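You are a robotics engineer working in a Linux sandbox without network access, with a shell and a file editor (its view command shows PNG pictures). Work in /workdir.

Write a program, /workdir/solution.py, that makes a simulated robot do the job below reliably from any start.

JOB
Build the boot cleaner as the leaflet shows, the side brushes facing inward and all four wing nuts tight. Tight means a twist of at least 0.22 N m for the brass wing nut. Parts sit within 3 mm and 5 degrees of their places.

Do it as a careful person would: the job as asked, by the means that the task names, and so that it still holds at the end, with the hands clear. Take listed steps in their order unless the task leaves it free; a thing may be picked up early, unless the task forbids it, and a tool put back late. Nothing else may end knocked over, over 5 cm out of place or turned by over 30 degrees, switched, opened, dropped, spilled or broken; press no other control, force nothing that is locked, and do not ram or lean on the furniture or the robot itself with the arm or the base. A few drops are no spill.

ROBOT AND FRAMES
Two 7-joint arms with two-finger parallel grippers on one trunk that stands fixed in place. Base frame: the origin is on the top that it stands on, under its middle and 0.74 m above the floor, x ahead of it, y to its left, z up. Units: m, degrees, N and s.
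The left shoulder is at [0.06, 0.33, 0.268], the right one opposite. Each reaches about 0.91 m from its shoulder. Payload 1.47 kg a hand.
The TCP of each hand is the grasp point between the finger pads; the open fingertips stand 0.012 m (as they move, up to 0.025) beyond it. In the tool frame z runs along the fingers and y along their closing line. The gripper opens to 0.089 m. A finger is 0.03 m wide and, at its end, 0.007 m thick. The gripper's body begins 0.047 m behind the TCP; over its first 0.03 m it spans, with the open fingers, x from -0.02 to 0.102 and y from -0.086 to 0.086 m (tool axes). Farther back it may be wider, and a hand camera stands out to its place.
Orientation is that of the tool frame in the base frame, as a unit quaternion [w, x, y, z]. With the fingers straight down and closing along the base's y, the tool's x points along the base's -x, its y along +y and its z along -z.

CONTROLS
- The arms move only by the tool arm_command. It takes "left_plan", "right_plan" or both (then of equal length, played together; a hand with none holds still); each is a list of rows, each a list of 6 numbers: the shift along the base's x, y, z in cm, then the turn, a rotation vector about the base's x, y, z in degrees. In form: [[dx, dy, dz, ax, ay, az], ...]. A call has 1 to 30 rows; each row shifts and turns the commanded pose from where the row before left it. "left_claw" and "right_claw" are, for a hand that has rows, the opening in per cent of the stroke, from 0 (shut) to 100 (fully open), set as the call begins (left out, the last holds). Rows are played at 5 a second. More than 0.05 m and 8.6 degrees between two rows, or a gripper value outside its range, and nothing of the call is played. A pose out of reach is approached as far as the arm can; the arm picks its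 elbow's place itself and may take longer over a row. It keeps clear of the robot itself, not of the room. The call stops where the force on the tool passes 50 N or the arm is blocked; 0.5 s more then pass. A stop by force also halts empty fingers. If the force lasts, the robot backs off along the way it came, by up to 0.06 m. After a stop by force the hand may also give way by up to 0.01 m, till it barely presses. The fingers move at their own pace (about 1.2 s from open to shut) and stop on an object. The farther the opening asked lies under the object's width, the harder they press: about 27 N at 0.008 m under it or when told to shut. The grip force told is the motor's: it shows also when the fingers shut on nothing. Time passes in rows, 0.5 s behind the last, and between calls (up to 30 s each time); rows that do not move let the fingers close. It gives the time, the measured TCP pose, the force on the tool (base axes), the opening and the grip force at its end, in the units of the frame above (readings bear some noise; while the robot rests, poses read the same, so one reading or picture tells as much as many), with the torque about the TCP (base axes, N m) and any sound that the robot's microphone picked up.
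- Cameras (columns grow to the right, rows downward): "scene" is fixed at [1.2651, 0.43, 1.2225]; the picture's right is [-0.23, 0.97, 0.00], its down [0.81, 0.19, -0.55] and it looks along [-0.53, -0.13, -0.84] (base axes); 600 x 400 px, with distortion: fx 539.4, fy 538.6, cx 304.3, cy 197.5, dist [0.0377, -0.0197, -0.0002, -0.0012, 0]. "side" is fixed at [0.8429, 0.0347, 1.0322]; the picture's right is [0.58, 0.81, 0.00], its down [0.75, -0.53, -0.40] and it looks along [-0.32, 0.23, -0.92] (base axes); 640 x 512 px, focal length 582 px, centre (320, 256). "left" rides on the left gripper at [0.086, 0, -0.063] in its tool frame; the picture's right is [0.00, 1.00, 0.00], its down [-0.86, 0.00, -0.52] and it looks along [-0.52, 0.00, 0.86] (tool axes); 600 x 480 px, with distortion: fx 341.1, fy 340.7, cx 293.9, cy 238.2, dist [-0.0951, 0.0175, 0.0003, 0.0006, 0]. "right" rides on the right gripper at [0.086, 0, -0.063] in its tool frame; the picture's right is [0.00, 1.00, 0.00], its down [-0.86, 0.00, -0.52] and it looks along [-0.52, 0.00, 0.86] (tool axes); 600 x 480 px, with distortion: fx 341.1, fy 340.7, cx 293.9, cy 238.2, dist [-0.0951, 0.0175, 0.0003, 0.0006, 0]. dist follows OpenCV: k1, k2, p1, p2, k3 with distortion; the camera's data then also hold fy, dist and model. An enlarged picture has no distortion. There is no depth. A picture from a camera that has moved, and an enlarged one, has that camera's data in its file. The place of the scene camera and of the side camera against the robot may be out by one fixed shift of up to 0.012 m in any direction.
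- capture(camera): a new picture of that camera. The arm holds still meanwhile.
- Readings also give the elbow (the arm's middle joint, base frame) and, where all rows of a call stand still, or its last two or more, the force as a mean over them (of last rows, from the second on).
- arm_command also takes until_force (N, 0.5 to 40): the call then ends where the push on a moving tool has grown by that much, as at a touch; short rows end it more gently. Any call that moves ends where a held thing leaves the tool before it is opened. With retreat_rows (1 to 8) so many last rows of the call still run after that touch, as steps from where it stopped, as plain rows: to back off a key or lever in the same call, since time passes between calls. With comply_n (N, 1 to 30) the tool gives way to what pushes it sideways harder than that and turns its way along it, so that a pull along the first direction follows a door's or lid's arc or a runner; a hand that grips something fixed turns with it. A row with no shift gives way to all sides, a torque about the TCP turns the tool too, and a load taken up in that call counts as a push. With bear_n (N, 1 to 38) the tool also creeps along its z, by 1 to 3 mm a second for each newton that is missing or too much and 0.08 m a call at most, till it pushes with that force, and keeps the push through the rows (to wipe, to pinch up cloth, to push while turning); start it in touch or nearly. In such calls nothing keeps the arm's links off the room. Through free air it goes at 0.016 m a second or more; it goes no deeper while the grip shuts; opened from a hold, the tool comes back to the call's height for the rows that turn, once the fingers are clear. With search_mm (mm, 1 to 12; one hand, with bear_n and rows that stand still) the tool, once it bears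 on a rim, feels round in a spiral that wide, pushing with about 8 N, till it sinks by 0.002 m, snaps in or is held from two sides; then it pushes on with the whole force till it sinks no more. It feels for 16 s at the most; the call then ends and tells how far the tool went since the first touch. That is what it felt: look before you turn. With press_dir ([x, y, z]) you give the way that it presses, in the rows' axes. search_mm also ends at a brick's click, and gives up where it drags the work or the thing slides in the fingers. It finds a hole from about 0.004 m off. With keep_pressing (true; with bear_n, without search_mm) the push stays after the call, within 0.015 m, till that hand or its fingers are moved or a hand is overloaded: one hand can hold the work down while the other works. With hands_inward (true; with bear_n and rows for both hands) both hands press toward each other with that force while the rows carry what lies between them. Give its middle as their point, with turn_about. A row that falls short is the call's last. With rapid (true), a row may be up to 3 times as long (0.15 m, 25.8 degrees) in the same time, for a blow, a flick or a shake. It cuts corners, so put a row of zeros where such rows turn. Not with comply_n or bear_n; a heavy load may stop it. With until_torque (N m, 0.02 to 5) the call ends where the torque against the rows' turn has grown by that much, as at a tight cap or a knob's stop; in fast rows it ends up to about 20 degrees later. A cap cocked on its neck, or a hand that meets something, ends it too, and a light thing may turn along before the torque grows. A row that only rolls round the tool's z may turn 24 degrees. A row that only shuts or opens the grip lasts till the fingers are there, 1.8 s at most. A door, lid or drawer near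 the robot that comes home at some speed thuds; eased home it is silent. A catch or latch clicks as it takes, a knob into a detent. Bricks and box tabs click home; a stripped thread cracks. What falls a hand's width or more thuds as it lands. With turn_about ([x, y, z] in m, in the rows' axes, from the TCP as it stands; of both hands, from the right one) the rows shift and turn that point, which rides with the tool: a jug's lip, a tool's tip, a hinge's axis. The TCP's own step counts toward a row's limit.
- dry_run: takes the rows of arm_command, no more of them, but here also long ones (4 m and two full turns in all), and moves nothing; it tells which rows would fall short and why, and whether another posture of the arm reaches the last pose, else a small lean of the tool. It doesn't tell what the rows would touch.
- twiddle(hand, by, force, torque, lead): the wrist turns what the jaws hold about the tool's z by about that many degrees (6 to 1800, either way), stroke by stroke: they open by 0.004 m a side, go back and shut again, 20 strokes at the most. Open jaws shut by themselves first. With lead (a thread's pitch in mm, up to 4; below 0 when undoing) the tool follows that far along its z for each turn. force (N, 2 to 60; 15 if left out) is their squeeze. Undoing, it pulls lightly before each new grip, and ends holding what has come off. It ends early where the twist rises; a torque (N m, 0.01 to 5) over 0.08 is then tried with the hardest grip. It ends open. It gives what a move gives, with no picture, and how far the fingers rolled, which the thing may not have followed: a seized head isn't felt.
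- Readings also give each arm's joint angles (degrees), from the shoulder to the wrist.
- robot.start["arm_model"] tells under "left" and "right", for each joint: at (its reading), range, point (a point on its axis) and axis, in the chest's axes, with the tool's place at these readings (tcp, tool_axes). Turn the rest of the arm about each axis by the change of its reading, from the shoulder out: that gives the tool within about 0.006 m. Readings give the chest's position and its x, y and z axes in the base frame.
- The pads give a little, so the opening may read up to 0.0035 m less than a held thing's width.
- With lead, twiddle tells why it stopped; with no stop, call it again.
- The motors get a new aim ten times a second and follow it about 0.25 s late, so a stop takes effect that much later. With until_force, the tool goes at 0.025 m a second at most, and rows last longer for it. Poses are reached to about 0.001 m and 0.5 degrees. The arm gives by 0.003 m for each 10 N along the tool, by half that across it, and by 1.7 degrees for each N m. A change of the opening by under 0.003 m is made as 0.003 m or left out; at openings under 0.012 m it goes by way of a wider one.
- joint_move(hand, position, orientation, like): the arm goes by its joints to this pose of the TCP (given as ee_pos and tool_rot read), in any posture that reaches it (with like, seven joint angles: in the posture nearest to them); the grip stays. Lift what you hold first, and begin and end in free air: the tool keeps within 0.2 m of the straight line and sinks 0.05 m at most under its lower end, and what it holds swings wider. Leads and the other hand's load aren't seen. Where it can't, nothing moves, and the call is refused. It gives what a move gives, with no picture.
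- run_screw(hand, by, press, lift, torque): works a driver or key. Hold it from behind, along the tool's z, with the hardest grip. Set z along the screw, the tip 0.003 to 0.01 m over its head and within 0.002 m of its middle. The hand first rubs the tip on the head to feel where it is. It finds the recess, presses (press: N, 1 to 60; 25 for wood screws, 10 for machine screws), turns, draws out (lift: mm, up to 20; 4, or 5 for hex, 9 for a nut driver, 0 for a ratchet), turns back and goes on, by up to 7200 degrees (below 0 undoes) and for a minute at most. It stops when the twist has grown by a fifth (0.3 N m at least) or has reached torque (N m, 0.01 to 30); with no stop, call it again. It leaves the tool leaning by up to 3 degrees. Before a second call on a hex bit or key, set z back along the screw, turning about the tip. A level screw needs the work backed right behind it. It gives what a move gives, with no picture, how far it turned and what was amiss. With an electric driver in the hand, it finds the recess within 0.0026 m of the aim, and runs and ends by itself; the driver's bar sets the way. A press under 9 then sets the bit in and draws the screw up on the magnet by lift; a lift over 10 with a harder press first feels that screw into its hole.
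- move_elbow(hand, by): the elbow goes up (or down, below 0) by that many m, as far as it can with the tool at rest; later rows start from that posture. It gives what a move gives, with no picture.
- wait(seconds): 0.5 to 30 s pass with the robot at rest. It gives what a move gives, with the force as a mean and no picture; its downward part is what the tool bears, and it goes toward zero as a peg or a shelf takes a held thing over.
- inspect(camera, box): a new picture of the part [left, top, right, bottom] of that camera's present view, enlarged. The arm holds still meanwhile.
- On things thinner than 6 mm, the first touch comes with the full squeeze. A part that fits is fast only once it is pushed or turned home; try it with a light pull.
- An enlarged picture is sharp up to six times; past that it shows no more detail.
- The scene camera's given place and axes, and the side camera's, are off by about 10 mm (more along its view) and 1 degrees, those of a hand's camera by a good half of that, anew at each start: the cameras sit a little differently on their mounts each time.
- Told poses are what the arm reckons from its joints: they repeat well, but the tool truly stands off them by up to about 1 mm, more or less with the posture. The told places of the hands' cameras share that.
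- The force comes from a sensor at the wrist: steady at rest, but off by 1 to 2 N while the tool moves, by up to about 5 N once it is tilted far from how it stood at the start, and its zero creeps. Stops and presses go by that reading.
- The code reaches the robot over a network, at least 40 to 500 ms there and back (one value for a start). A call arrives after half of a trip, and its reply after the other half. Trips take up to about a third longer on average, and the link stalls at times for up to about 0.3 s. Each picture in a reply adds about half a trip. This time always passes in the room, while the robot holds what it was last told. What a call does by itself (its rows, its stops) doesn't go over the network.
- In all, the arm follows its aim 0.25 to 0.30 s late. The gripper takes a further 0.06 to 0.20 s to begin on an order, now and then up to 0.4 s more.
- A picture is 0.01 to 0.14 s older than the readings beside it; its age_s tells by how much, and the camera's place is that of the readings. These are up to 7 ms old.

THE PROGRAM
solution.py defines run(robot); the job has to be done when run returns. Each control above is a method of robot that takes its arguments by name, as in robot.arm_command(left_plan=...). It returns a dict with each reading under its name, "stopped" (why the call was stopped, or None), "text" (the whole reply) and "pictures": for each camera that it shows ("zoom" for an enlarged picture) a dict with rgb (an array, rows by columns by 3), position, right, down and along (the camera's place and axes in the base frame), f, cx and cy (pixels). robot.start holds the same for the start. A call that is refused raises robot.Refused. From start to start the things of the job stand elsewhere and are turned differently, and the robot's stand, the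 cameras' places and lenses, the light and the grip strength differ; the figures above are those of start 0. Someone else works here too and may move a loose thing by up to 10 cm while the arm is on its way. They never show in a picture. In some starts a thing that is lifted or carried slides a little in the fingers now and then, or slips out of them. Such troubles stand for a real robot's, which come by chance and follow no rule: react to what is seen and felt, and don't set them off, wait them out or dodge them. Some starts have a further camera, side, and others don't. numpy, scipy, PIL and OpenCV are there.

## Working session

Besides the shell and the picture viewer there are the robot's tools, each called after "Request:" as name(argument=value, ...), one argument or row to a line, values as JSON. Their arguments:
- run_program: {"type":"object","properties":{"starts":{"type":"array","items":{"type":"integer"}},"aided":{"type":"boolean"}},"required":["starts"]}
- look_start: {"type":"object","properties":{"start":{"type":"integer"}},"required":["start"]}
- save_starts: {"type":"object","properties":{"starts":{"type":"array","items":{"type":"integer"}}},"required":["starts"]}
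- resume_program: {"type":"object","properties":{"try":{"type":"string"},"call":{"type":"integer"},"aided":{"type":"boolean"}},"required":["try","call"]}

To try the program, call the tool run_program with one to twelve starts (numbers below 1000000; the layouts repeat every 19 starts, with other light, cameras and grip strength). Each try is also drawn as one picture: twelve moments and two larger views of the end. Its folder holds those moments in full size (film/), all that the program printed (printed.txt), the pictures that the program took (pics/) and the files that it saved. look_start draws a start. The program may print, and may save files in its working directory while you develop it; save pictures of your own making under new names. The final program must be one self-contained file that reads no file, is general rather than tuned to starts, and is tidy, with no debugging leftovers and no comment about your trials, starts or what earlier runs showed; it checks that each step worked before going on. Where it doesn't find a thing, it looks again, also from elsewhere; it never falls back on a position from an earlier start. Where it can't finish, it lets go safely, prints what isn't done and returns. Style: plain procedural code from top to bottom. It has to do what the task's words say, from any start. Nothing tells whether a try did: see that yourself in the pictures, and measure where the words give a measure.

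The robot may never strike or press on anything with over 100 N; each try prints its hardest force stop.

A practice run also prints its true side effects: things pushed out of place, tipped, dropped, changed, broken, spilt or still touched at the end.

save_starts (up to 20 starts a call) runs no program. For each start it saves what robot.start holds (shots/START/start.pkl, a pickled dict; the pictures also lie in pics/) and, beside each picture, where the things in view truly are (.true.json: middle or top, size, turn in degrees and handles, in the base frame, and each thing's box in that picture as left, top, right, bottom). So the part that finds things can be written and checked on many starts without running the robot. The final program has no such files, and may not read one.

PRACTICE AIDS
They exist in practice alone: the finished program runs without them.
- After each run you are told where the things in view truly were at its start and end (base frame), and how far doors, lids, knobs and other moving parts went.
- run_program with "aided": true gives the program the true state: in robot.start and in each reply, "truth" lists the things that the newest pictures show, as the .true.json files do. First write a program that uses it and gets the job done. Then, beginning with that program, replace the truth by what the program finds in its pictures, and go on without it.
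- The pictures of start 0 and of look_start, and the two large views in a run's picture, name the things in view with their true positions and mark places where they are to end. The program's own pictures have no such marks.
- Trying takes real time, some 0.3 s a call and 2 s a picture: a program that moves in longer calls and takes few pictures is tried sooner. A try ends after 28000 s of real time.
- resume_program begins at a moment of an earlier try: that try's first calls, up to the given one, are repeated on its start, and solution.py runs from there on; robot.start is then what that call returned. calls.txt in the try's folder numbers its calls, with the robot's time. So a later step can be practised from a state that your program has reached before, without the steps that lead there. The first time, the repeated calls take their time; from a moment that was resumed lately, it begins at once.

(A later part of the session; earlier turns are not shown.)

```bash
cd /workdir && cat src/a_geom.py src/b_model.py src/c_cam.py src/d_move.py
```

```text
"""Builds the boot cleaner with the left arm, guided by its hand camera."""
import functools
import itertools

import cv2
import numpy as np
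from scipy.optimize import minimize
from scipy.spatial import ConvexHull
from scipy.spatial.transform import Rotation

X, Y, UP = np.eye(3)
S = {}  # what the program knows: the robot, its last readings, the plate, the parts


# ---------------------------------------------------------------- poses (4 x 4 matrices)

def spin(vector):
    """Rotation matrix of a rotation vector in degrees."""
    return cv2.Rodrigues(np.radians(np.array(vector, float)))[0]


def spin_of(matrix):
    return np.degrees(Rotation.from_matrix(matrix[:3, :3]).as_rotvec())


def frame(place=(0, 0, 0), turn=np.eye(3)):
    pose = np.eye(4)
    pose[:3, :3], pose[:3, 3] = turn, place
    return pose


def flat(place, yaw=0.0):
    return frame(place, spin(UP * yaw))


def inverse(pose):
    return frame(-pose[:3, 3] @ pose[:3, :3], pose[:3, :3].T)


def apply(pose, points):
    return np.asarray(points) @ pose[:3, :3].T + pose[:3, 3]


def raised(pose, height):
    return frame(UP * height) @ pose


def at_height(pose, z):
    return raised(pose, z - pose[2, 3])


def nudged(pose, change):
    """The pose shifted (mm) and turned (degrees) along its own axes."""
    return pose @ frame(np.array(change[:3]) / 1000, spin(change[3:]))


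def wrap(angle):
    return (angle + 180) % 360 - 180


def heading(vector):
    return np.degrees(np.arctan2(vector[1], vector[0]))


def toward(yaw):
    return spin(UP * yaw)[:, 0]


def lean_of(pose):
    return np.degrees(np.arccos(np.clip(pose[2, 2], -1, 1)))


def fingers_down(yaw, tilt=0.0):
    """Tool orientation with the camera's side toward yaw; tilt lifts that side."""
    return spin(UP * yaw) @ np.diag([1.0, -1.0, -1.0]) @ spin(Y * tilt)


def swing_and_yaw(pose):
    axis = np.cross(-UP, pose[:3, 2])
    size = np.linalg.norm(axis)
    swing = axis / max(size, 1e-9) * np.degrees(np.arctan2(size, -pose[2, 2]))
    return swing, heading(spin(-swing) @ pose[:3, 0])


# ---------------------------------------------------------------- shapes (mm in, m out)

RING = np.array([toward(yaw) for yaw in range(0, 360, 15)])
BALL = np.vstack([RING * np.cos(angle) - UP * np.sin(angle) for angle in np.radians(range(0, 90, 20))])
CUBE = np.array(list(itertools.product((-1, 1), repeat=3)))
SPHERE = np.array([toward(137.508 * n) * np.sqrt(1 - z * z) + UP * z for n, z in enumerate(np.linspace(-1, 1, 700))])
COLOURS = ["wood", "brown", "black", "green", "brass", "steel"]


def solid(corners, colour):
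    """A convex piece with points along its edges: place, direction, two face normals, crease."""
    corners = np.array(corners, float) / 1000
    hull, edges = ConvexHull(corners), []
    for i, k in itertools.product(range(len(hull.simplices)), range(3)):
        j = hull.neighbors[i, k]
        one, other = hull.equations[[i, j], :3]
        if j > i and one @ other < 0.9999:
            a, b = corners[np.delete(hull.simplices[i], k)]
            length = np.linalg.norm(b - a)
            count = int(length / 0.003) + 1
            edges += [[*(a + (b - a) * (n + 0.5) / count), *((b - a) / length), *one, *other, one @ other < 0.7]
                      for n in range(count)]
    low, high = corners.min(0), corners.max(0)
    return {"corners": corners, "colour": colour, "edges": np.array(edges),
            "planes": np.unique(hull.equations.round(6), axis=0), "box": np.r_[high + low, high - low] / 2}


def block(xs, ys, zs, colour=None):
    return solid(list(itertools.product(xs, ys, zs)), colour)


def peg(x, y, profile, colour):
    return solid(np.vstack([RING * radius + [x, y, z] for radius, z in profile]), colour)


def skin_of(piece, area):
    """Points spread over a piece's faces, one to each area: place, normal, colour."""
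    hull = ConvexHull(piece["corners"])
    a, b, c = piece["corners"][hull.simplices].transpose(1, 0, 2)
    ends = np.cumsum(np.linalg.norm(np.cross(b - a, c - a), axis=1) / 2 / area)
    numbers = np.arange(0.5, ends[-1])
    faces = np.searchsorted(ends, numbers)
    s, t = np.outer([0.7549, 0.5698], numbers)[..., None] % 1
    s, t = np.where(s + t > 1, [1 - s, 1 - t], [s, t])
    return np.c_[a[faces] + s * (b - a)[faces] + t * (c - a)[faces], hull.equations[faces, :3],
                 np.full(len(faces), COLOURS.index(piece["colour"]))]


def shape(solids, mark="steel", holes=(), bore=5, rests=()):
    """A kind of part: its pieces, the colour it is known by, its holes and its other ways of lying."""
    edges = [piece["edges"] for piece in solids if piece["colour"] not in ("brown", "black")]
    area = sum(ConvexHull(piece["corners"]).area for piece in solids) / 500
    skin = np.vstack([skin_of(piece, area) for piece in solids])
    for x in holes:
        skin = skin[np.hypot(1000 * skin[:, 0] - x, 1000 * skin[:, 1]) > bore]
        edges += [np.c_[(RING * bore + [x, 0, z]) / 1000, np.cross(UP, RING), np.tile([0, 0, side] * 2 + [1], (24, 1))]
                  for z, side in ((0, -1), (1000 * solids[0]["corners"][:, 2].max(), 1))]
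    corners = np.vstack([piece["corners"] for piece in solids])
    return {"solids": solids, "mark": mark, "edges": np.vstack(edges), "skin": skin, "area": area, "corners": corners,
            "middle": (corners.min(0) + corners.max(0)) / 2, "rests": [(0, 0, 0), *rests]}


STROKE = 0.0888
BOARD_Z, PLATE_Z, STUD_Z = 0.009, 0.017, 0.129
PLATE_HALF = np.array([0.1358, 0.08])
BOARD = (-0.421, 0.421, -0.1955, 0.127)
STUDS = [(u, v) for u in (-118, 118) for v in (-50, 50)]
WING = [(8, 2.7), (17.8, 6.4), (20.2, 18), (19.4, 20.4), (16, 21.3), (13, 21), (8, 11.2)]

# Each part's frame lies at the middle of its underside, z up; its usual grip closes along y.
KINDS = {
    "sole brush": shape([block((-75, 75), (-15, 15), (0, 18), "wood"), block((-55, 55), (-13, 13), (18, 42), "brown")],
                        "brown", (-64, 64), 4, [(90, 0, 0), (180, 0, 0)]),
    "sleeve": shape([peg(0, 0, [(11, 0), (11, 50)], "steel")], "steel", (0,), 5, [(0, 90, 0)]),
    "side brush": shape([block((-75, 75), (-12, 12), (0, 40), "wood"), block((-68, 68), (12, 40), (5, 35), "black")],
                        "black", (-50, 50), 5, [(90, 0, 0), (-90, 0, 0)]),
    "top rail": shape([block((-75, 75), (-12, 12), (0, 9), "green")], "green", (-50, 50), 5, [(90, 0, 0)]),
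    "wing nut": shape([peg(0, 0, [(8.3, 0), (8.3, 11.2)], "brass")]
                      + [solid([[x, side * y, z] for x in (-2, 2) for y, z in WING], "brass") for side in (-1, 1)],
                      "brass", rests=[(0, 90, 0), (0, 123, 0)]),
    "plate": shape([block((-135.8, 135.8), (-80, 80), (-8, 0), "steel")]
                   + [peg(u, v, [(3.9, 0), (3.9, 111.2), (3, 112.2)], "steel") for u, v in STUDS]),
}

# Of the plate's edges only the studs and the stretches of its top rim between the jig's corners show well.
U, V, Z = np.abs(KINDS["plate"]["edges"][:, :3].T)
KINDS["plate"]["edges"] = KINDS["plate"]["edges"][(Z > 0.009) | ((Z < 1e-5) & ((U < 0.1) | (V < 0.042)))]

# What stands fixed round the plate, in its frame: the board, the jig, the pins, the rails' risers and a rag.
FURNITURE = ([block(1000 * np.array(BOARD[:2]), 1000 * np.array(BOARD[2:]), (-17, -8)),
              block((-145, 145), (-89, 89), (-8, 0)), block((450, 620), (-160, 130), (-17, 30))]
             + [block((u - 3, u + 3), (v - 3, v + 3), (0, 12)) for u in (-75, -25, 25, 75) for v in (-64, 64)]
             + [block((367 * side, 404 * side), (v - 5, v + 5), (-8, -1)) for side in (-1, 1) for v in (-30, 60)])

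LABEL = block((-417, -296), (-191, -173), (-8.1, -8), "steel")  # the white one on the board's corner

# point: where the pads take a part (mm); depth: how far below that the fingertips go; shifts: how far beside it
# they may go; turns: its symmetries; leans: at which it falls upright when let go, and past 80 onto its side;
# drop: how far it may slide home by itself; lead: how far it goes down its pins or studs.
HANDLING = {
    "sole brush": {"point": (0, 0, 12), "depth": 7, "shifts": (0, 15, -15, 30, -30, 45, -45), "turns": (0, 180),
                   "leans": (0, 28, 34, 130, 140), "drop": 0.005, "lead": 0.012},
    "sleeve": {"point": (0, 0, 25), "depth": 13, "shifts": (0, 6, -6, 12, -12), "turns": range(0, 360, 15),
               "leans": (0, 6, 12), "drop": 0.031, "lead": 0.112},
    "side brush": {"point": (0, 14, 20), "depth": 12, "shifts": (0, 15, -15, 30, -30, 45, -45), "turns": (0,),
                   "leans": (0, 25, 33), "drop": 0.005, "lead": 0.062},
    "top rail": {"point": (0, 0, 6), "depth": 5.5, "shifts": (0, 12, -12, 24, -24, 66, -66), "turns": (0, 180),
                 "leans": (0, 40, 50), "drop": 0.005, "lead": 0.022},
    "wing nut": {"point": (0, 0, 18), "depth": 9, "shifts": (0, 4, -4, 7, -7, 10, -10), "turns": (0,),
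                 "leans": (0, 11, 22, 88), "drop": 0, "lead": 0.013},
}
SMALL = ("sleeve", "wing nut")
REVERSIBLE = ("sleeve", "side brush", "top rail")

# The leaflet's steps: each part's seats on the plate as u, v, height (mm) and yaw.
STEPS = {
    "sole brush": [(u, 0, 0, 90) for u in (-25, 25, -75, 75)],
    "sleeve": [(u, v, 0, 0) for u, v in STUDS],
    "side brush": [(-118, 0, 50, -90), (118, 0, 50, 90)],
    "top rail": [(-118, 0, 90, 90), (118, 0, 90, 90)],
    "wing nut": [(u, v, 99, 0) for u, v in STUDS],
}


def tip_length(width):
    """How far the fingertips stand beyond the TCP at an opening."""
    return np.sqrt(0.055 ** 2 - (0.035465 - (STROKE - width) / 2) ** 2) - 0.030039


def hand_boxes(width):
    """Boxes (middle, half size) round the fingers, the gripper's body and its camera."""
    y, tip = 500 * width, 1000 * tip_length(width)
    spans = [((-15, 15), sorted((side * y, side * (y + thick))), (tip - back, tip - front))
             for side in (-1, 1) for thick, back, front in ((7, 16, 0), (13, 37, 16), (26, 52, 37), (42, 100, 52))]
    spans += [((-22, 22), (-50, 50), (-90, -58)), ((-40, 40), (-52, 52), (-200, -85)),
              ((-55, -20), (-22, 22), (-135, -82)), ((30, 95), (-12, 12), (-130, -75)),
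              ((62, 110), (-24, 24), (-88, -40))]
    spans = np.array(spans) / 1000
    return np.c_[spans.mean(2), np.diff(spans)[..., 0] / 2]


# ---------------------------------------------------------------- cameras

def prepared(picture):
    """A picture without distortion, with the camera's pose and smoothed logarithmic tones."""
    lens = np.array([[picture["f"], 0, picture["cx"]], [0, picture.get("fy", picture["f"]), picture["cy"]], [0, 0, 1]])
    grid = cv2.initUndistortRectifyMap(lens, np.array(picture.get("dist", np.zeros(5)), float), None, lens,
                                       picture["rgb"].shape[1::-1], cv2.CV_32FC2)[0]
    rgb = sample(picture["rgb"].astype(np.float32), grid)
    tones = np.log(cv2.GaussianBlur(rgb, (0, 0), 0.7) + 15)
    left, _, right = np.linalg.svd(np.column_stack([picture[k] for k in ("right", "down", "along")]))
    told = frame(picture["position"], left @ right)
    return {"lens": lens, "told": told, "pose": nudged(told, S["mount"]), "tool": tool(), "opening": opening(),
            "tones": tones, "warmth": tones @ np.float32([2, 1, -2])}


def project(picture, points, camera=None):
    local = apply(inverse(picture["pose"] if camera is None else camera), points)
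    flattened = np.clip(local[..., :2] / np.maximum(local[..., 2:], 0.005), -20, 20)
    return flattened @ picture["lens"][:2, :2] + picture["lens"][:2, 2]


def on_plane(picture, pixels, z):
    """Where the rays through pixels meet a level plane."""
    rays = np.insert(np.array(pixels, float), 2, 1, axis=-1) @ (picture["pose"][:3, :3] @ np.linalg.inv(picture["lens"])).T
    eye = picture["pose"][:3, 3]
    return eye + rays * ((z - eye[2]) / np.minimum(rays[..., 2:], -0.05))


def in_view(picture, pixels, margin=4):
    return np.all((pixels > margin) & (pixels < np.array(picture["warmth"].shape[::-1]) - margin), axis=-1)


def sample(image, pixels):
    pixels = np.asarray(pixels, np.float32)
    grid = pixels.reshape(1, -1, 2) if pixels.ndim == 2 else pixels
    values = cv2.remap(image, grid, None, cv2.INTER_LINEAR, borderMode=cv2.BORDER_REPLICATE)
    return values[0] if pixels.ndim == 2 else values


def spot_plate(picture):
    """Rough pose of the base plate: a dark, bluish rectangle of the right size on bright wood."""
    warmth = picture["warmth"]
    best, found = 0.3, None
    for level in np.arange(warmth.min(), warmth.max(), 0.06):
        mask = cv2.morphologyEx((warmth < level).astype(np.uint8), cv2.MORPH_OPEN, np.ones((5, 5)))
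        for contour in cv2.findContours(mask, cv2.RETR_LIST, cv2.CHAIN_APPROX_SIMPLE)[0]:
            if cv2.contourArea(contour) < 1200:
                continue
            rim = on_plane(picture, contour[:, 0], PLATE_Z)[:, :2].astype(np.float32)
            middle, size, yaw = cv2.minAreaRect(rim)
            misfit = np.abs(np.sort(size)[::-1] / (2 * PLATE_HALF[:2]) - 1).sum()
            misfit += 1 - cv2.contourArea(rim) / max(size[0] * size[1], 1e-6)
            pose = flat([*middle, PLATE_Z], yaw + 90 * (size[1] > size[0]))
            around = apply(pose, [[u, v, 0] for u in (-0.06, 0, 0.06) for v in (-0.1, 0.1)])
            if misfit < best and np.median(sample(warmth, project(picture, around))) > level + 0.2:
                best, found = misfit, pose if pose[0, 0] > 0 else pose @ flat((0, 0, 0), 180)
    return found


# ---------------------------------------------------------------- moving the arm

def call(control, **arguments):
    try:
        reply = getattr(S["robot"], control)(**arguments)
    except S["robot"].Refused:
        return {"stopped": "refused"}
    if "left_ee_pos" in reply:
        S["reply"] = reply
    return reply


def tool(hand="left"):
    w, x, y, z = S["reply"][hand + "_tool_rot"]
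    return frame(S["reply"][hand + "_ee_pos"], Rotation.from_quat([x, y, z, w]).as_matrix())


def opening():
    return S["reply"]["left_opening"]


def claw(width):
    return float(np.clip(100 * width / STROKE, 0, 100))


def azimuth(pose):
    return heading(pose[:3, 3] - S["shoulder"])


def between(start, goal, fractions, wrist=0.0):
    """Poses on the way; the yaw goes the way round that the last joint allows."""
    swing0, yaw0 = swing_and_yaw(start)
    swing1, yaw1 = swing_and_yaw(goal)
    yaw0 = azimuth(start) + wrist + wrap(yaw0 - azimuth(start) - wrist)
    yaw1 = yaw0 + wrap(yaw1 - yaw0)
    if abs(yaw1 - yaw0) > 15:
        yaw1 = azimuth(goal) + wrap(yaw1 - azimuth(goal))
    return [frame(start[:3, 3] + t * (goal[:3, 3] - start[:3, 3]),
                  spin(swing0 + t * (swing1 - swing0)) @ fingers_down(yaw0 + t * (yaw1 - yaw0)))
            for t in fractions]


def rows_through(poses):
    return [np.r_[100 * (b[:3, 3] - a[:3, 3]), spin_of(b @ inverse(a))].tolist()
            for a, b in zip(poses, poses[1:])]


def glide(goal, width=None, gently=False, **options):
    """Moves the tool straight to a pose; tells whether nothing stopped it."""
    start, wrist = tool(), S["reply"]["left_joint angles"][6]
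    probe = np.array(rows_through(between(start, goal, np.linspace(0, 1, 13), wrist)))
    count = max(np.linalg.norm(probe[:, :3], axis=1).max() / 4.5, np.linalg.norm(probe[:, 3:], axis=1).max() / 8.2) * 12
    steps = np.ones(int(count) + 1)
    if gently:
        steps = np.r_[0.15, 0.3, 0.5, 0.75, steps, 0.5]
    rows = rows_through(between(start, goal, np.r_[0, np.cumsum(steps)] / steps.sum(), wrist))
    if width is not None:
        options["left_claw"] = claw(width)
    for first in range(0, len(rows), 30):
        if call("arm_command", left_plan=rows[first:first + 30], **options)["stopped"]:
            return False
    return True


def grip(width):
    call("arm_command", left_plan=[[0.0] * 6], left_claw=claw(width))


def raise_elbow():
    if abs(S["reply"]["left_joint angles"][2]) > 15:
        call("move_elbow", hand="left", by=0.2)


def park_right_arm():
    shift = (np.array([0.35, -0.28, 0.36]) - tool("right")[:3, 3]) * 100
    count = int(np.linalg.norm(shift) / 4.5) + 1
    call("arm_command", right_plan=[[*(shift / count).tolist(), 0.0, 0.0, 0.0]] * count)
```

```bash
cd /workdir && cat src/e_see.py; sed -n 1,200p src/f_find.py
```

```text
# ---------------------------------------------------------------- fitting shapes to edges in pictures

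def unhidden(points, eye, blockers):
    """Which points the eye sees past convex blockers, each given as (pose, planes)."""
    seen = np.ones(len(points), bool)
    for pose, planes in blockers:
        back = inverse(pose)
        at_eye = planes[:, :3] @ apply(back, eye) + planes[:, 3] + 0.0003
        at_point = apply(back, points) @ planes[:, :3].T + planes[:, 3] + 0.0003
        crossing = at_eye / np.where(at_eye == at_point, 1e-12, at_eye - at_point)
        enters = np.where(at_point < at_eye, crossing, 0).max(1)
        leaves = np.where(at_point >= at_eye, crossing, 1).min(1)
        seen &= np.maximum(enters, 0) >= np.minimum(leaves, 1)
    return seen


def box_planes(box):
    return np.c_[np.vstack([np.eye(3), -np.eye(3)]), np.r_[-box[:3] - box[3:], box[:3] - box[3:]]]


def blockers_of(things):
    return [(pose, piece["planes"]) for kind, pose in things for piece in KINDS[kind]["solids"]]


def fingers_in(picture):
    return [(picture["tool"], box_planes(box)) for box in hand_boxes(picture["opening"])[:8]]


def outlining(edges, eye):
    """Which edge points lie on a crease that faces the eye, or on the outline."""
    sight = eye - edges[:, :3]
    one, other = (sight * edges[:, 6:9]).sum(1) > 0, (sight * edges[:, 9:12]).sum(1) > 0
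    return np.where(edges[:, 12] > 0, one | other, one ^ other)


def visible_edges(picture, kind, pose, others=()):
    """The hard edges of a part that the picture shows, in the part's frame."""
    edges, eye = KINDS[kind]["edges"], picture["pose"][:3, 3]
    edges = edges[outlining(edges, apply(inverse(pose), eye))]
    edges = edges[in_view(picture, project(picture, apply(pose, edges[:, :3])))]
    return edges[unhidden(apply(pose, edges[:, :3]), eye, blockers_of([(kind, pose), *others]) + fingers_in(picture))]


def edge_pixels(picture, edges, pose):
    """Pixels of edge points, their normals in the picture, and the pixels per mm there."""
    points = apply(pose, edges[:, :3])
    pixels = project(picture, points)
    along = project(picture, apply(pose, edges[:, :3] + 1e-4 * edges[:, 3:6])) - pixels
    normals = along[:, ::-1] * [1, -1] / (np.linalg.norm(along, axis=1)[:, None] + 1e-9)
    return pixels, normals, picture["lens"][0, 0] / 1000 / np.linalg.norm(points - picture["pose"][:3, 3], axis=1)


def strongest_steps(image, pixels, normals, reach, rising=False):
    """Along each normal, the offset of the strongest step in the image, and its strength."""
    offsets = np.arange(-reach - 1.5, reach + 1.6, 0.5)
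    line = pixels[:, None] + normals[:, None] * offsets[:, None]
    across = (normals[:, ::-1] * [1, -1])[:, None]
    profile = sum(sample(image, line + k * across) for k in (-1.5, 0, 1.5)) / 3
    steps = profile[:, 4:] - profile[:, :-4]
    steps = steps if rising else np.linalg.norm(steps, axis=2)
    offsets = offsets[2:-2]
    peak = (steps * np.exp(-0.5 * (offsets / reach) ** 2))[:, 1:-1].argmax(1) + 1
    before, top, after = (steps[np.arange(len(pixels)), peak + k] for k in (-1, 0, 1))
    shift = 0.25 * (before - after) / np.minimum(before - 2 * top + after, -1e-6)
    return offsets[peak] + np.clip(shift, -0.5, 0.5), top * (top >= np.maximum(before, after))


def fit_edges(pictures, kind, pose, axes, give, reaches, others=(), mount_give=np.zeros(6)):
    """Moves a part till its edges lie on those in the pictures.

    give tells how freely it may shift (mm) and turn (degrees) along the given axes, mount_give how
    freely the camera's mount may. Returns the pose and the share of its edges that were found.
    """
    pivot = frame(apply(pose, KINDS[kind]["solids"][0]["box"][:3]), axes[:3, :3])
    give, first_mount = np.r_[give, mount_give], S["mount"]
    free, change, share = np.flatnonzero(give), np.zeros(12), 0.0

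    def placed(values):
        return nudged(pivot, values[:6]) @ inverse(pivot) @ pose

    def misfit(values):
        return np.concatenate([
            ((project(p, apply(placed(values), points), nudged(p["told"], first_mount + values[6:])) - found)
             * normals).sum(1) / scale for p, points, found, normals, scale, _ in matches])

    for reach in reaches:
        matches, now = [], placed(change)
        for picture in pictures:
            picture["pose"] = nudged(picture["told"], first_mount + change[6:])
            edges = visible_edges(picture, kind, now, others)
            outline = kind == "plate" and reach > 3
            if outline:
                edges = edges[edges[:, 2] < 0.001]
            if len(edges) < 8:
                continue
            pixels, normals, scale = edge_pixels(picture, edges, now)
            normals *= np.sign(((pixels - project(picture, now[:3, 3])) * normals).sum(1) + 1e-9)[:, None]
            offsets, strength = strongest_steps(picture["warmth" if outline else "tones"], pixels, normals,
                                                max(1.5, reach * np.median(scale)), outline)
            matches.append((picture, edges[:, :3], pixels + normals * offsets[:, None], normals, scale, strength))
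        if not matches:
            return pose, 0.0
        clear = np.clip(np.concatenate([match[5] for match in matches]) / 0.08 - 0.3, 0, 1)
        for _ in range(3):
            errors = misfit(change)
            slopes = np.column_stack([(misfit(change + 0.02 * np.eye(12)[k]) - errors) / 0.02 for k in free])
            weights = clear / (1 + (errors / max(0.2, reach / 3)) ** 2) * 150 * len(matches) / len(errors)
            change[free] -= np.linalg.solve(slopes.T * weights @ slopes + np.diag(give[free] ** -2.0),
                                            slopes.T * weights @ errors + change[free] / give[free] ** 2)
        share = np.mean(clear * (np.abs(misfit(change)) < np.maximum(0.5, 0.7 / np.concatenate([m[4] for m in matches]))))
    S["mount"] = first_mount + change[6:]
    for picture in pictures:
        picture["pose"] = nudged(picture["told"], S["mount"])
    return placed(change), share


# ---------------------------------------------------------------- judging poses by colours and lines

WEIGHTS = np.float32([0.6, 1, 1, 1, 1, 1])  # how much each of the COLOURS counts
LINE_WIDTH = 0.004  # a matching line counts like a matching strip of colour this wide


def above(values, level, softness):
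    return np.clip((values - level) / (2 * softness) + 0.5, 0, 1)


def blurred(image, width):
    return cv2.GaussianBlur(image, (0, 0), width)


def morphed(image, how, size):
    return cv2.morphologyEx(image, how, np.ones((int(size) | 1,) * 2))


def fill(image, pixels, value):
    cv2.fillConvexPoly(image, cv2.convexHull((pixels * 16).astype(np.int32)), value, shift=4)


def paint(picture, image, corners, value):
    """Paints the pixels that a convex piece covers."""
    if apply(inverse(picture["pose"]), corners)[:, 2].max() > 0.01:
        fill(image, project(picture, corners), value)


def wood_tone(picture):
    """The tone of the board beside the plate: all colours are judged against it."""
    spots = [[u, v, -0.008] for u in np.arange(-0.3, 0.3, 0.005) for v in np.arange(-0.19, -0.09, 0.005)]
    tones = sample(picture["tones"], project(picture, apply(S["plate"], spots)))
    usual = np.median(tones, 0)
    tones = tones[np.abs(tones - usual).max(1) < 0.35]
    unclipped = tones[tones[:, 0] <= max(np.log(263), np.percentile(tones[:, 0], 3))]
    return usual[1] + np.median(unclipped - unclipped[:, 1:2], 0)


def colour_evidence(tones, mm):
    """For each pixel and colour, from 1 (surely that) to -1 (surely not); glare leaves it open."""
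    light, blue = tones[..., 1], tones[..., 2]
    red, yellow = blurred(tones[..., 0] - light, 0.8), blurred(light - blue, 0.8)
    gold, glint = yellow - 1.2 * red, morphed(blue, cv2.MORPH_TOPHAT, 30 * mm)
    rough = blurred(morphed(light, cv2.MORPH_CLOSE, 11) - morphed(light, cv2.MORPH_OPEN, 11), 2)
    bristly = above(rough, 0.12, 0.05) * above(-morphed(blurred(light, 1), cv2.MORPH_OPEN, 5), 0.7, 0.15)
    brown = bristly * (1 + above(red, 0.05, 0.03)) / 2
    black = bristly * (1 + above(-red, -0.05, 0.03) * above(-yellow, 0.03, 0.04)) / 2
    brass = above(gold, 0.16, 0.06) * above(red, -0.15, 0.05) * above(yellow, 0.12, 0.05)
    shine = above(morphed(light, cv2.MORPH_TOPHAT, 9 * mm), 0.25, 0.1) * morphed(brass, cv2.MORPH_CLOSE, 8 * mm)
    glare = above(blue, 0.15, 0.08) * above(morphed(light, cv2.MORPH_TOPHAT, 18 * mm), 0.25, 0.08)
    glare *= morphed(morphed(brass, cv2.MORPH_OPEN, 2 * mm), cv2.MORPH_DILATE, 26 * mm)
    brass = np.max([brass, shine, 0.9 * glare], 0)
    steel = above(-yellow, 0.08, 0.04) * above(light, -0.5, 0.15) * above(glint, 0.2, 0.1)
    steel *= np.maximum(above(-gold, -0.02, 0.03), above(light, 0.05, 0.1))
    pale = above(blue, -0.05, 0.1) * above(-yellow, 0.05, 0.05)
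    wood = above(yellow, -0.12, 0.06) * above(red, -0.12, 0.05) * (1 - bristly) * (1 - brass)
    wood = np.maximum(wood * (0.75 + 0.25 * above(yellow, 0.06, 0.07)), 0.6 * pale * above(light, 0.1, 0.1))
    green = np.maximum(above(yellow - red, 0.22, 0.07) * above(-red, 0.17, 0.05), 0.4 * pale)
    return 2 * np.dstack([wood, brown, black, green, brass, steel]) - 1


def line_evidence(tones):
    """For each pixel, how clearly a line passes and which way, as a vector at twice its angle."""
    dx, dy = (cv2.Sobel(tones, -1, *order, scale=1 / 8) for order in ((1, 0), (0, 1)))
    power = blurred((dx * dx + dy * dy).sum(2), 3) + 0.018 ** 2
    lines = blurred(np.dstack([(dy * dy - dx * dx).sum(2), -2 * (dx * dy).sum(2)]), 0.8) / power[..., None]
    lines /= np.maximum(np.linalg.norm(lines, axis=2, keepdims=True), 1.5)
    return 0.6 * lines + 0.8 * blurred(lines, 4)


def add_evidence(picture, distance=None):
    """Adds the evidence for colours and lines, for things at about that distance."""
    mm = picture["lens"][0, 0] / (distance or max(picture["pose"][2, 3] - 0.04, 0.1)) / 1000
    clear = np.pad(np.ones(np.array(picture["warmth"].shape) - 4, np.float32), 2)
    for box in hand_boxes(picture["opening"])[:8]:
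        paint(picture, clear, apply(picture["tool"], box[:3] + box[3:] * CUBE), 0)
    picture["clear"] = morphed(clear, cv2.MORPH_ERODE, 3)
    picture["colours"] = colour_evidence(picture["tones"] - S["wood"], mm) * picture["clear"][..., None]
    picture["lines"] = line_evidence(picture["tones"]) * picture["clear"][..., None]
    picture["board"] = ground_at(on_plane(picture, np.indices(clear.shape)[::-1].transpose(1, 2, 0), BOARD_Z)) == BOARD_Z
    return picture


def without(picture, things):
    """A copy of the picture in which what the board and these things explain is no evidence for anything else."""
    pieces = [(pose, piece) for kind, pose in things for piece in KINDS[kind]["solids"][kind == "plate":]]
    pieces = [(apply(pose, piece["corners"]), COLOURS.index(piece["colour"])) for pose, piece in pieces + [(S["plate"], LABEL)]]
    expected = np.where(picture["board"], 8, 9).astype(np.uint8)
    covered = np.zeros((len(COLOURS), *expected.shape), np.uint8)
    for corners, number in sorted(pieces, key=lambda piece: piece[0][:, 2].max()):
        paint(picture, expected, corners, number)
        paint(picture, covered[number], corners, 1)
    explained = (expected == 8) * np.clip(picture["colours"][..., 0], 0, 0.5)
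    for number, own in enumerate(covered):
        explained = np.maximum(explained, morphed(own, cv2.MORPH_DILATE, 5) * picture["colours"][..., number])
    seams = blurred(np.float32(morphed(expected, cv2.MORPH_GRADIENT, 5) > 0), 1)
    return dict(picture, colours=np.maximum(picture["colours"] - explained[..., None], -1),
                lines=picture["lines"] * (1 - 0.8 * seams[..., None]))


@functools.lru_cache(None)
def aspects(kind):
    """A part's thinned edges and, for each direction in SPHERE, how much of each skin point and edge point shows."""
    model, blockers, shown, drawn = KINDS[kind], blockers_of([(kind, np.eye(4))]), [], []
    skin, edges = model["skin"], model["edges"][::1 + (len(model["edges"]) > 300)]
    lengths = np.where(edges[:, 12] > 0, 0.0022, 0.003) * len(model["edges"]) / len(edges)
    for direction in SPHERE:
        eye = model["middle"] + 0.2 * direction
        shown.append(model["area"] * np.maximum(skin[:, 3:6] @ direction, 0) * unhidden(skin[:, :3], eye, blockers))
        drawn.append(LINE_WIDTH * lengths * np.linalg.norm(np.cross(edges[:, 3:6], direction), axis=1)
                     * outlining(edges, eye) * unhidden(edges[:, :3], eye, blockers))
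    return edges, np.float32(shown), np.float32(drawn)


def matches(picture, kind, poses):
    """For each pose, in pixels: the evidence for its colours and for its lines, and how much of each is in view."""
    model, (edges, shown, drawn) = KINDS[kind], aspects(kind)
    skin, local = model["skin"], inverse(picture["pose"]) @ poses
    sight = -np.einsum("nji,nj->ni", local[:, :3, :3], local[:, :3, 3]) - model["middle"]
    aspect = (sight @ SPHERE.T).argmax(1)
    scale = (picture["lens"][0, 0] / np.maximum(local[:, 2, :3] @ model["middle"] + local[:, 2, 3], 0.04)) ** 2
    points = np.insert(np.vstack([skin[:, :3], edges[:, :3], edges[:, :3] + 0.001 * edges[:, 3:6]]), 3, 1, axis=1)
    rays = np.float32(picture["lens"] @ local[:, :3]) @ np.float32(points.T)
    pixels = (rays[:, :2] / np.maximum(rays[:, 2:], 0.005)).transpose(0, 2, 1)
    spots, starts, ends = np.split(pixels, [len(skin), len(skin) + len(edges)], axis=1)
    areas = shown[aspect] * WEIGHTS[skin[:, 6].astype(int)]
    if kind == "sleeve":
        areas *= above(poses[:, 2, :3] @ skin[:, 3:6].T, 0.6, 0.2)
    colours = 0
    for number in np.unique(skin[:, 6]).astype(int):
        own = skin[:, 6] == number
        colours += (sample(picture["colours"][..., number], spots[:, own]) * areas[:, own]).sum(1)
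    dx, dy = (ends - starts).transpose(2, 0, 1)
    found = sample(picture["lines"], starts)
    found = (found[..., 0] * (dx * dx - dy * dy) + 2 * found[..., 1] * dx * dy) / (dx * dx + dy * dy + 1e-9)
    return scale * np.array([colours, (found * drawn[aspect]).sum(1), (sample(picture["clear"], spots) * areas).sum(1),
                             (sample(picture["clear"], starts) * drawn[aspect]).sum(1)])


def merit(pictures, kind, poses, place):
    """How much of the pictures each pose explains, in square millimetres at the distance of a place."""
    return sum(np.array([1, 2, 0, -0.5]) @ matches(picture, kind, poses) / len(pictures)
               * (1000 * apply(inverse(picture["pose"]), place)[2] / picture["lens"][0, 0]) ** 2 for picture in pictures)


def clarities(picture, kind, poses):
    """For each pose, from -1 to 1: how surely the picture shows the part's colours, and how surely its lines."""
    sums = np.hstack([matches(picture, kind, poses[n:n + 3000]) for n in range(0, len(poses), 3000)])
    return sums[:2] / (sums[2:] + 30)


def clarity(picture, kind, pose):
    return clarities(picture, kind, pose[None])[:, 0]


def middle_of(kind, pose):
    return apply(pose, KINDS[kind]["middle"])


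def climb(pictures, kind, pose, spread, axes=np.eye(4), rounds=10, crowd=120):
    """Searches round a pose, by about spread (mm, degrees) along the given axes, for the one of most merit."""
    pivot, free = frame(middle_of(kind, pose), axes[:3, :3]), np.flatnonzero(spread)
    chance, mean, scatter = np.random.default_rng(0), np.zeros(len(free)), np.eye(len(free))
    floor = ground_at(apply(pose, KINDS[kind]["corners"])).min() - 0.002
    for _ in range(rounds):
        tries = np.vstack([mean, chance.multivariate_normal(mean, scatter, crowd)])
        changes, moves = np.zeros((len(tries), 6)), np.tile(np.eye(4), (len(tries), 1, 1))
        changes[:, free] = tries * np.array(spread)[free]
        moves[:, :3, :3] = Rotation.from_rotvec(changes[:, 3:], degrees=True).as_matrix()
        moves[:, :3, 3] = changes[:, :3] / 1000
        poses = pivot @ moves @ inverse(pivot) @ pose
        sunk = floor - (poses[:, 2, :3] @ KINDS[kind]["corners"].T).min(1) - poses[:, 2, 3]
        merits = merit(pictures, kind, poses, pivot[:3, 3]) - 1e5 * np.maximum(sunk, 0)
        elite = tries[np.argsort(-merits)[:crowd // 8]]
        scatter = 0.25 * scatter + 0.75 * (elite - mean).T @ (elite - mean) / len(elite)
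        mean = elite.mean(0)
    return poses[merits.argmax()]


# ---------------------------------------------------------------- finding the parts

def ground_at(points):
    """Height of the bench, the board or the plate under points."""
    u, v, _ = np.moveaxis(apply(inverse(S["plate"]), points), -1, 0)
    board = BOARD_Z * ((BOARD[0] < u) & (u < BOARD[1]) & (BOARD[2] < v) & (v < BOARD[3]))
    return np.where((np.abs(u) < PLATE_HALF[0]) & (np.abs(v) < PLATE_HALF[1]), PLATE_Z, board)


def on_bench(points):
    u, v, _ = apply(inverse(S["plate"]), points).T
    return (np.abs(u) < 0.55) & (-0.245 < v) & (v < np.where(np.abs(u) < 0.27, 0.14, 0.25))


def laid(kind, turn, place, ground):
    """The pose of a part so turned, with its middle over a place and its lowest point on the ground."""
    pose = frame((0, 0, 0), turn)
    return frame([*(place - middle_of(kind, pose))[:2], ground - apply(pose, KINDS[kind]["corners"])[:, 2].min()], turn)
```

```bash
cd /workdir && sed -n 200,400p src/f_find.py
```

```text
def known(but=None):
    """Kind and pose of everything whose place is known."""
    return [("plate", S["plate"])] + [(part["kind"], part["pose"]) for part in S["fitted"] + S["loose"] if part is not but]


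def resting_poses(picture, kind, rests, pixels):
    """For each way of resting, poses at all yaws that put the part at these pixels."""
    groups = []
    for rest in rests:
        standing = kind == "sleeve" and not any(rest)
        shapes = np.array([laid(kind, spin(UP * yaw) @ spin(rest), np.zeros(3), 0) for yaw in range(0, 1 if standing else 360, 12)])
        height = middle_of(kind, shapes[0])[2] * (2 if standing else 1)
        ground = ground_at(on_plane(picture, pixels, height + BOARD_Z))[:, None]
        poses = np.repeat(shapes[None], len(pixels), 0)
        poses[..., :3, 3] += (on_plane(picture, pixels, height + ground) - UP * height)[:, None]
        groups.append(poses.reshape(-1, 4, 4))
    return groups


def propped(picture, kind, pose):
    """The pose moved along the line of sight till the part rests on what is known to lie under it."""
    sight = picture["pose"][:3, 3] - middle_of(kind, pose)
    return frame(sight / sight[2] * -clearance(apply(pose, KINDS[kind]["skin"][:, :3]), S["props"])) @ pose


def score(pictures, kind, poses):
    return sum(np.array([1, 2]) @ clarities(picture, kind, np.array(poses)) for picture in pictures) / len(pictures)


def best_resting(pictures, kind, poses):
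    """Some resting poses fitted to the pictures, the best first; upright ones have the benefit of the doubt."""
    size, place = 40 * np.ptp(KINDS[kind]["corners"], axis=0).max(), middle_of(kind, poses[0])
    poses = [climb(pictures, kind, pose, [size, size, 0, 0, 0, 6], rounds=7, crowd=64) for pose in poses]
    poses += [climb(pictures, kind, other, [2, 2, 0, 0, 0, 2], rounds=4, crowd=64)
              for pose in poses for other in [propped(pictures[0], kind, pose)] if 0.003 < abs(other - pose)[2, 3] < 0.06]
    favour = [1 + (0.1 if size > 5 else 0.02) * (lean_of(pose) < 45) for pose in poses]
    return [poses[number] for number in np.argsort(-merit(pictures, kind, np.array(poses), place) * favour)]


def best_tipped(pictures, kind, poses):
    """The best fit near any of these poses, at any height and lean."""
    poses = [climb(pictures, kind, raised(pose, 0.003), [3, 3, 6, 10, 10, 5], rounds=14) for pose in poses]
    return poses[merit(pictures, kind, np.array(poses), middle_of(kind, poses[0])).argmax()]


def convincing(kind, colours, lines):
    return colours > (0.3 if kind == "wing nut" else 0.15) and lines > (0.12 if kind == "wing nut" else 0.31)


def count_near(places, place):
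    return sum(np.linalg.norm(other - place) < 0.02 for other in places)


def promise(picture, kind, poses):
    """The score of rough poses, in which lines count only where the colours speak for the part, too."""
    colours, lines = clarities(picture, kind, poses)
    return colours + 2 * lines * (colours > 0.03)


def parts_in(picture, kind, everywhere):
    """Poses of the parts of a kind in the picture that aren't known yet: where their colour shows, or everywhere."""
    picture, found = without(picture, known()), []
    mm = picture["lens"][0, 0] / picture["pose"][2, 3] / 1000
    step = round(mm * (3 if kind in SMALL else 6))
    marks = morphed(picture["colours"][..., COLOURS.index(KINDS[kind]["mark"])], cv2.MORPH_CLOSE, 16 * mm)
    marks = blurred(marks, step / 2)[::step, ::step]
    pixels = np.argwhere(marks > (0.1 if not everywhere else -0.5 if kind in SMALL else -2))[:, ::-1] * step
    pixels = pixels[on_bench(on_plane(picture, pixels, 0.02))]
    pixels = pixels[::len(pixels) // (2000 if everywhere else 400) + 1]
    if not len(pixels):
        return []
    groups = resting_poses(picture, kind, KINDS[kind]["rests"][:1 if kind == "sleeve" and not everywhere else None], pixels)
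    hopes = [promise(picture, kind, poses) for poses in groups]
    spots = [project(picture, poses[:, :3, :3] @ KINDS[kind]["middle"] + poses[:, :3, 3]) for poses in groups]
    for _ in range(8):
        first = np.argmax([hope.max() for hope in hopes])
        if hopes[first].max() < 0.3:
            break
        near = [np.linalg.norm(others - spots[first][hopes[first].argmax()], axis=1) < 20 * mm for others in spots]
        fits = best_resting([picture], kind, [poses[close][hope[close].argmax()]
                                              for poses, hope, close in zip(groups, hopes, near) if close.any()])
        if everywhere:
            fits.insert(1, best_tipped([picture], kind, fits[:2]))
        pose = fits[int(everywhere and np.diff(score([picture], kind, fits[:2]))[0] > 0.2)]
        skin = project(picture, apply(pose, KINDS[kind]["skin"][:, :3]))
        whole = in_view(picture, skin).mean() > 0.85 and sample(picture["clear"], skin).mean() > 0.6
        colours, lines = clarity(picture, kind, pose)
        S.get("dbg0", []).append((kind, everywhere, pose, colours, lines, whole))
        if convincing(kind, colours, lines):
            others = [middle_of(kind, part["pose"]) for part in S["fitted"] + S["loose"] + found if part["kind"] == kind]
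            if whole and on_bench(pose[:3, 3]) and count_near(S["doubts"] + 2 * others, middle_of(kind, pose)) < 2:
                found.append({"kind": kind, "pose": pose, "clarity": colours + lines})
            picture = without(picture, [(kind, pose)])
        for poses, hope, close in zip(groups, hopes, near):
            hope[close] = -1
            again = np.argsort(-hope)[:min(1500, (hope > 0).sum())]
            hope[:] = -1
            if len(again):
                hope[again] = promise(picture, kind, poses[again])
    return found


def in_sight(picture, part):
    """Whether nothing keeps the picture from showing a part where it is thought to be."""
    points = apply(part["pose"], KINDS[part["kind"]]["edges"][::4, :3])
    blockers = blockers_of(known(part)) + fingers_in(picture)
    return (in_view(picture, project(picture, points), 8).all()
            and unhidden(points + UP * 0.002, picture["pose"][:3, 3], blockers).mean() > 0.7)


def loose(kind):
    return [part for part in S["loose"] if part["kind"] == kind]


def missing(kind):
    return len(loose(kind)) < len(open_seats(kind))


def forget(part):
    S["loose"] = [other for other in S["loose"] if other is not part]
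    map_heights()


def doubt(part):
    """Forgets a part that turned out not to be where it seemed; a place doubted twice is passed over."""
    S["doubts"].append(middle_of(part["kind"], part["pose"]))
    forget(part)


def take_stock(picture, wanted=None):
    """Brings the lists of parts up to date: what lies under the camera is found afresh, a wanted kind in any pose."""
    S["loose"] = [part for part in S["loose"] if not in_sight(picture, part) or (
        np.linalg.norm((part["pose"] - picture["pose"])[:2, 3]) > 0.1 and clarity(picture, part["kind"], part["pose"]).min() > 0.1)]
    if wanted and missing(wanted):
        for seat in open_seats(wanted):
            check_seat(picture, wanted, seat)
    for kind in ("side brush", "sole brush", "top rail", "wing nut", "sleeve"):
        map_heights()
        S["loose"] += parts_in(picture, kind, False) if open_seats(kind) else []
    map_heights()
    if wanted and missing(wanted):
        S["loose"] += sorted(parts_in(picture, wanted, True), key=lambda part: part["clarity"])[-1:]
        map_heights()


def located(pictures, part):
    """A part's exact pose from several close views, or None if they don't all show it."""
    kind, middle = part["kind"], middle_of(part["kind"], part["pose"])
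    map_heights(part)
    pictures, seeds = [without(picture, known(part)) for picture in pictures], []
    grounds = {float(ground_at(middle)), round(apply(part["pose"], KINDS[kind]["corners"])[:, 2].min(), 3)}
    for rest, ground in itertools.product(KINDS[kind]["rests"], grounds):
        poses = np.array([laid(kind, spin(UP * yaw) @ spin(rest), middle, ground) for yaw in range(0, 360, 6)])
        seeds.append(poses[merit(pictures, kind, poses, middle).argmax()])
    fits = best_resting(pictures, kind, seeds)
    fits = [fits[0], best_tipped(pictures, kind, fits[:2] + [part["pose"]])]
    if kind != "wing nut":
        fits = [fit_edges(pictures, kind, pose, np.eye(4), give, [2.5, 1.5, 1, 0.7], known(part))[0]
                for pose, give in zip(fits, ([3, 3, 0.5, 0, 0, 3], [3, 3, 3, 4, 4, 3]))]
    pose = fits[int(np.diff(score(pictures, kind, fits))[0] > 0.15)]
    S["dbg"] = (fits, score(pictures, kind, fits), [clarity(picture, kind, pose) for picture in pictures])
    map_heights()
    return pose if all(convincing(kind, *clarity(picture, kind, pose) + 0.08) for picture in pictures) else None


def in_hand(picture, held):
    """The pose of a held part in the tool's frame: as it was, unless the picture shows it slid down or tipped."""
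    kind, hand = held["kind"], picture["tool"]
    pictures, pose = [without(picture, [])], hand @ held["pose"]
    pads = hand @ frame(UP * (tip_length(held["width"]) - 0.008))
    tipped = [nudged(pads, [0, 0, 0, 0, pitch, 0]) @ inverse(pads) @ pose for pitch in range(-40, 41, 2)]
    slides = np.array([raised(other, -drop) for other in tipped for drop in np.arange(0, 0.036, 0.001)])
    unlikely = np.add.outer(np.abs(np.arange(-40, 41, 2)) / 100, np.arange(36) / 200).ravel()
    slid = slides[(score(pictures, kind, slides) - unlikely).argmax()]
    fits = [climb(pictures, kind, start, [0.4, 0.4, 0.4, 0, 0.4, 0], hand, rounds=4) for start in (pose, slid)]
    S["dbg"] = (fits[1], score(pictures, kind, fits))
    if np.diff(score(pictures, kind, fits))[0] < 0.25:
        return held["pose"]
    slid = inverse(hand) @ fits[1]
    return frame(Y * (held["pose"] - slid)[1, 3]) @ slid


def check_seat(picture, kind, seat, felt=False):
    """Counts a seat as filled if the picture shows a part all the way down in it, or doesn't belie what was felt."""
    pictures, nut = [without(picture, known())], kind == "wing nut"
    poses = np.array([seat_pose(seat) @ flat((0, 0, 0), yaw) for yaw in range(0, 180 if nut else 1, 10)])
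    pose = poses[score(pictures, kind, poses).argmax()]
    seen = climb(pictures, kind, pose, [0.3, 0.3, 0.3, 0, 0, 3 * nut], rounds=4)
    stuck = [nudged(pose, [0, 0, lift, 0, tip * min(lift, 8), 0])
             for lift in np.arange(6, 1000 * HANDLING[kind]["lead"] + 1, 1.5) for tip in (0, -0.8, 0.8)]
    scores = score(pictures, kind, [seen, *stuck])
    (colours, lines), ahead = clarity(pictures[0], kind, seen), scores[0] - scores[1:].max()
    S["dbg2"] = (np.array([colours, lines]), ahead)
    if colours > -0.3 and ahead > -0.3 if felt else colours > 0.12 and lines > 0.3 and ahead > 0:
        S["fitted"].append({"kind": kind, "seat": seat, "pose": flat(pose[:3, 3], heading(seen[:3, 0])) if nut else pose})
        map_heights()
```

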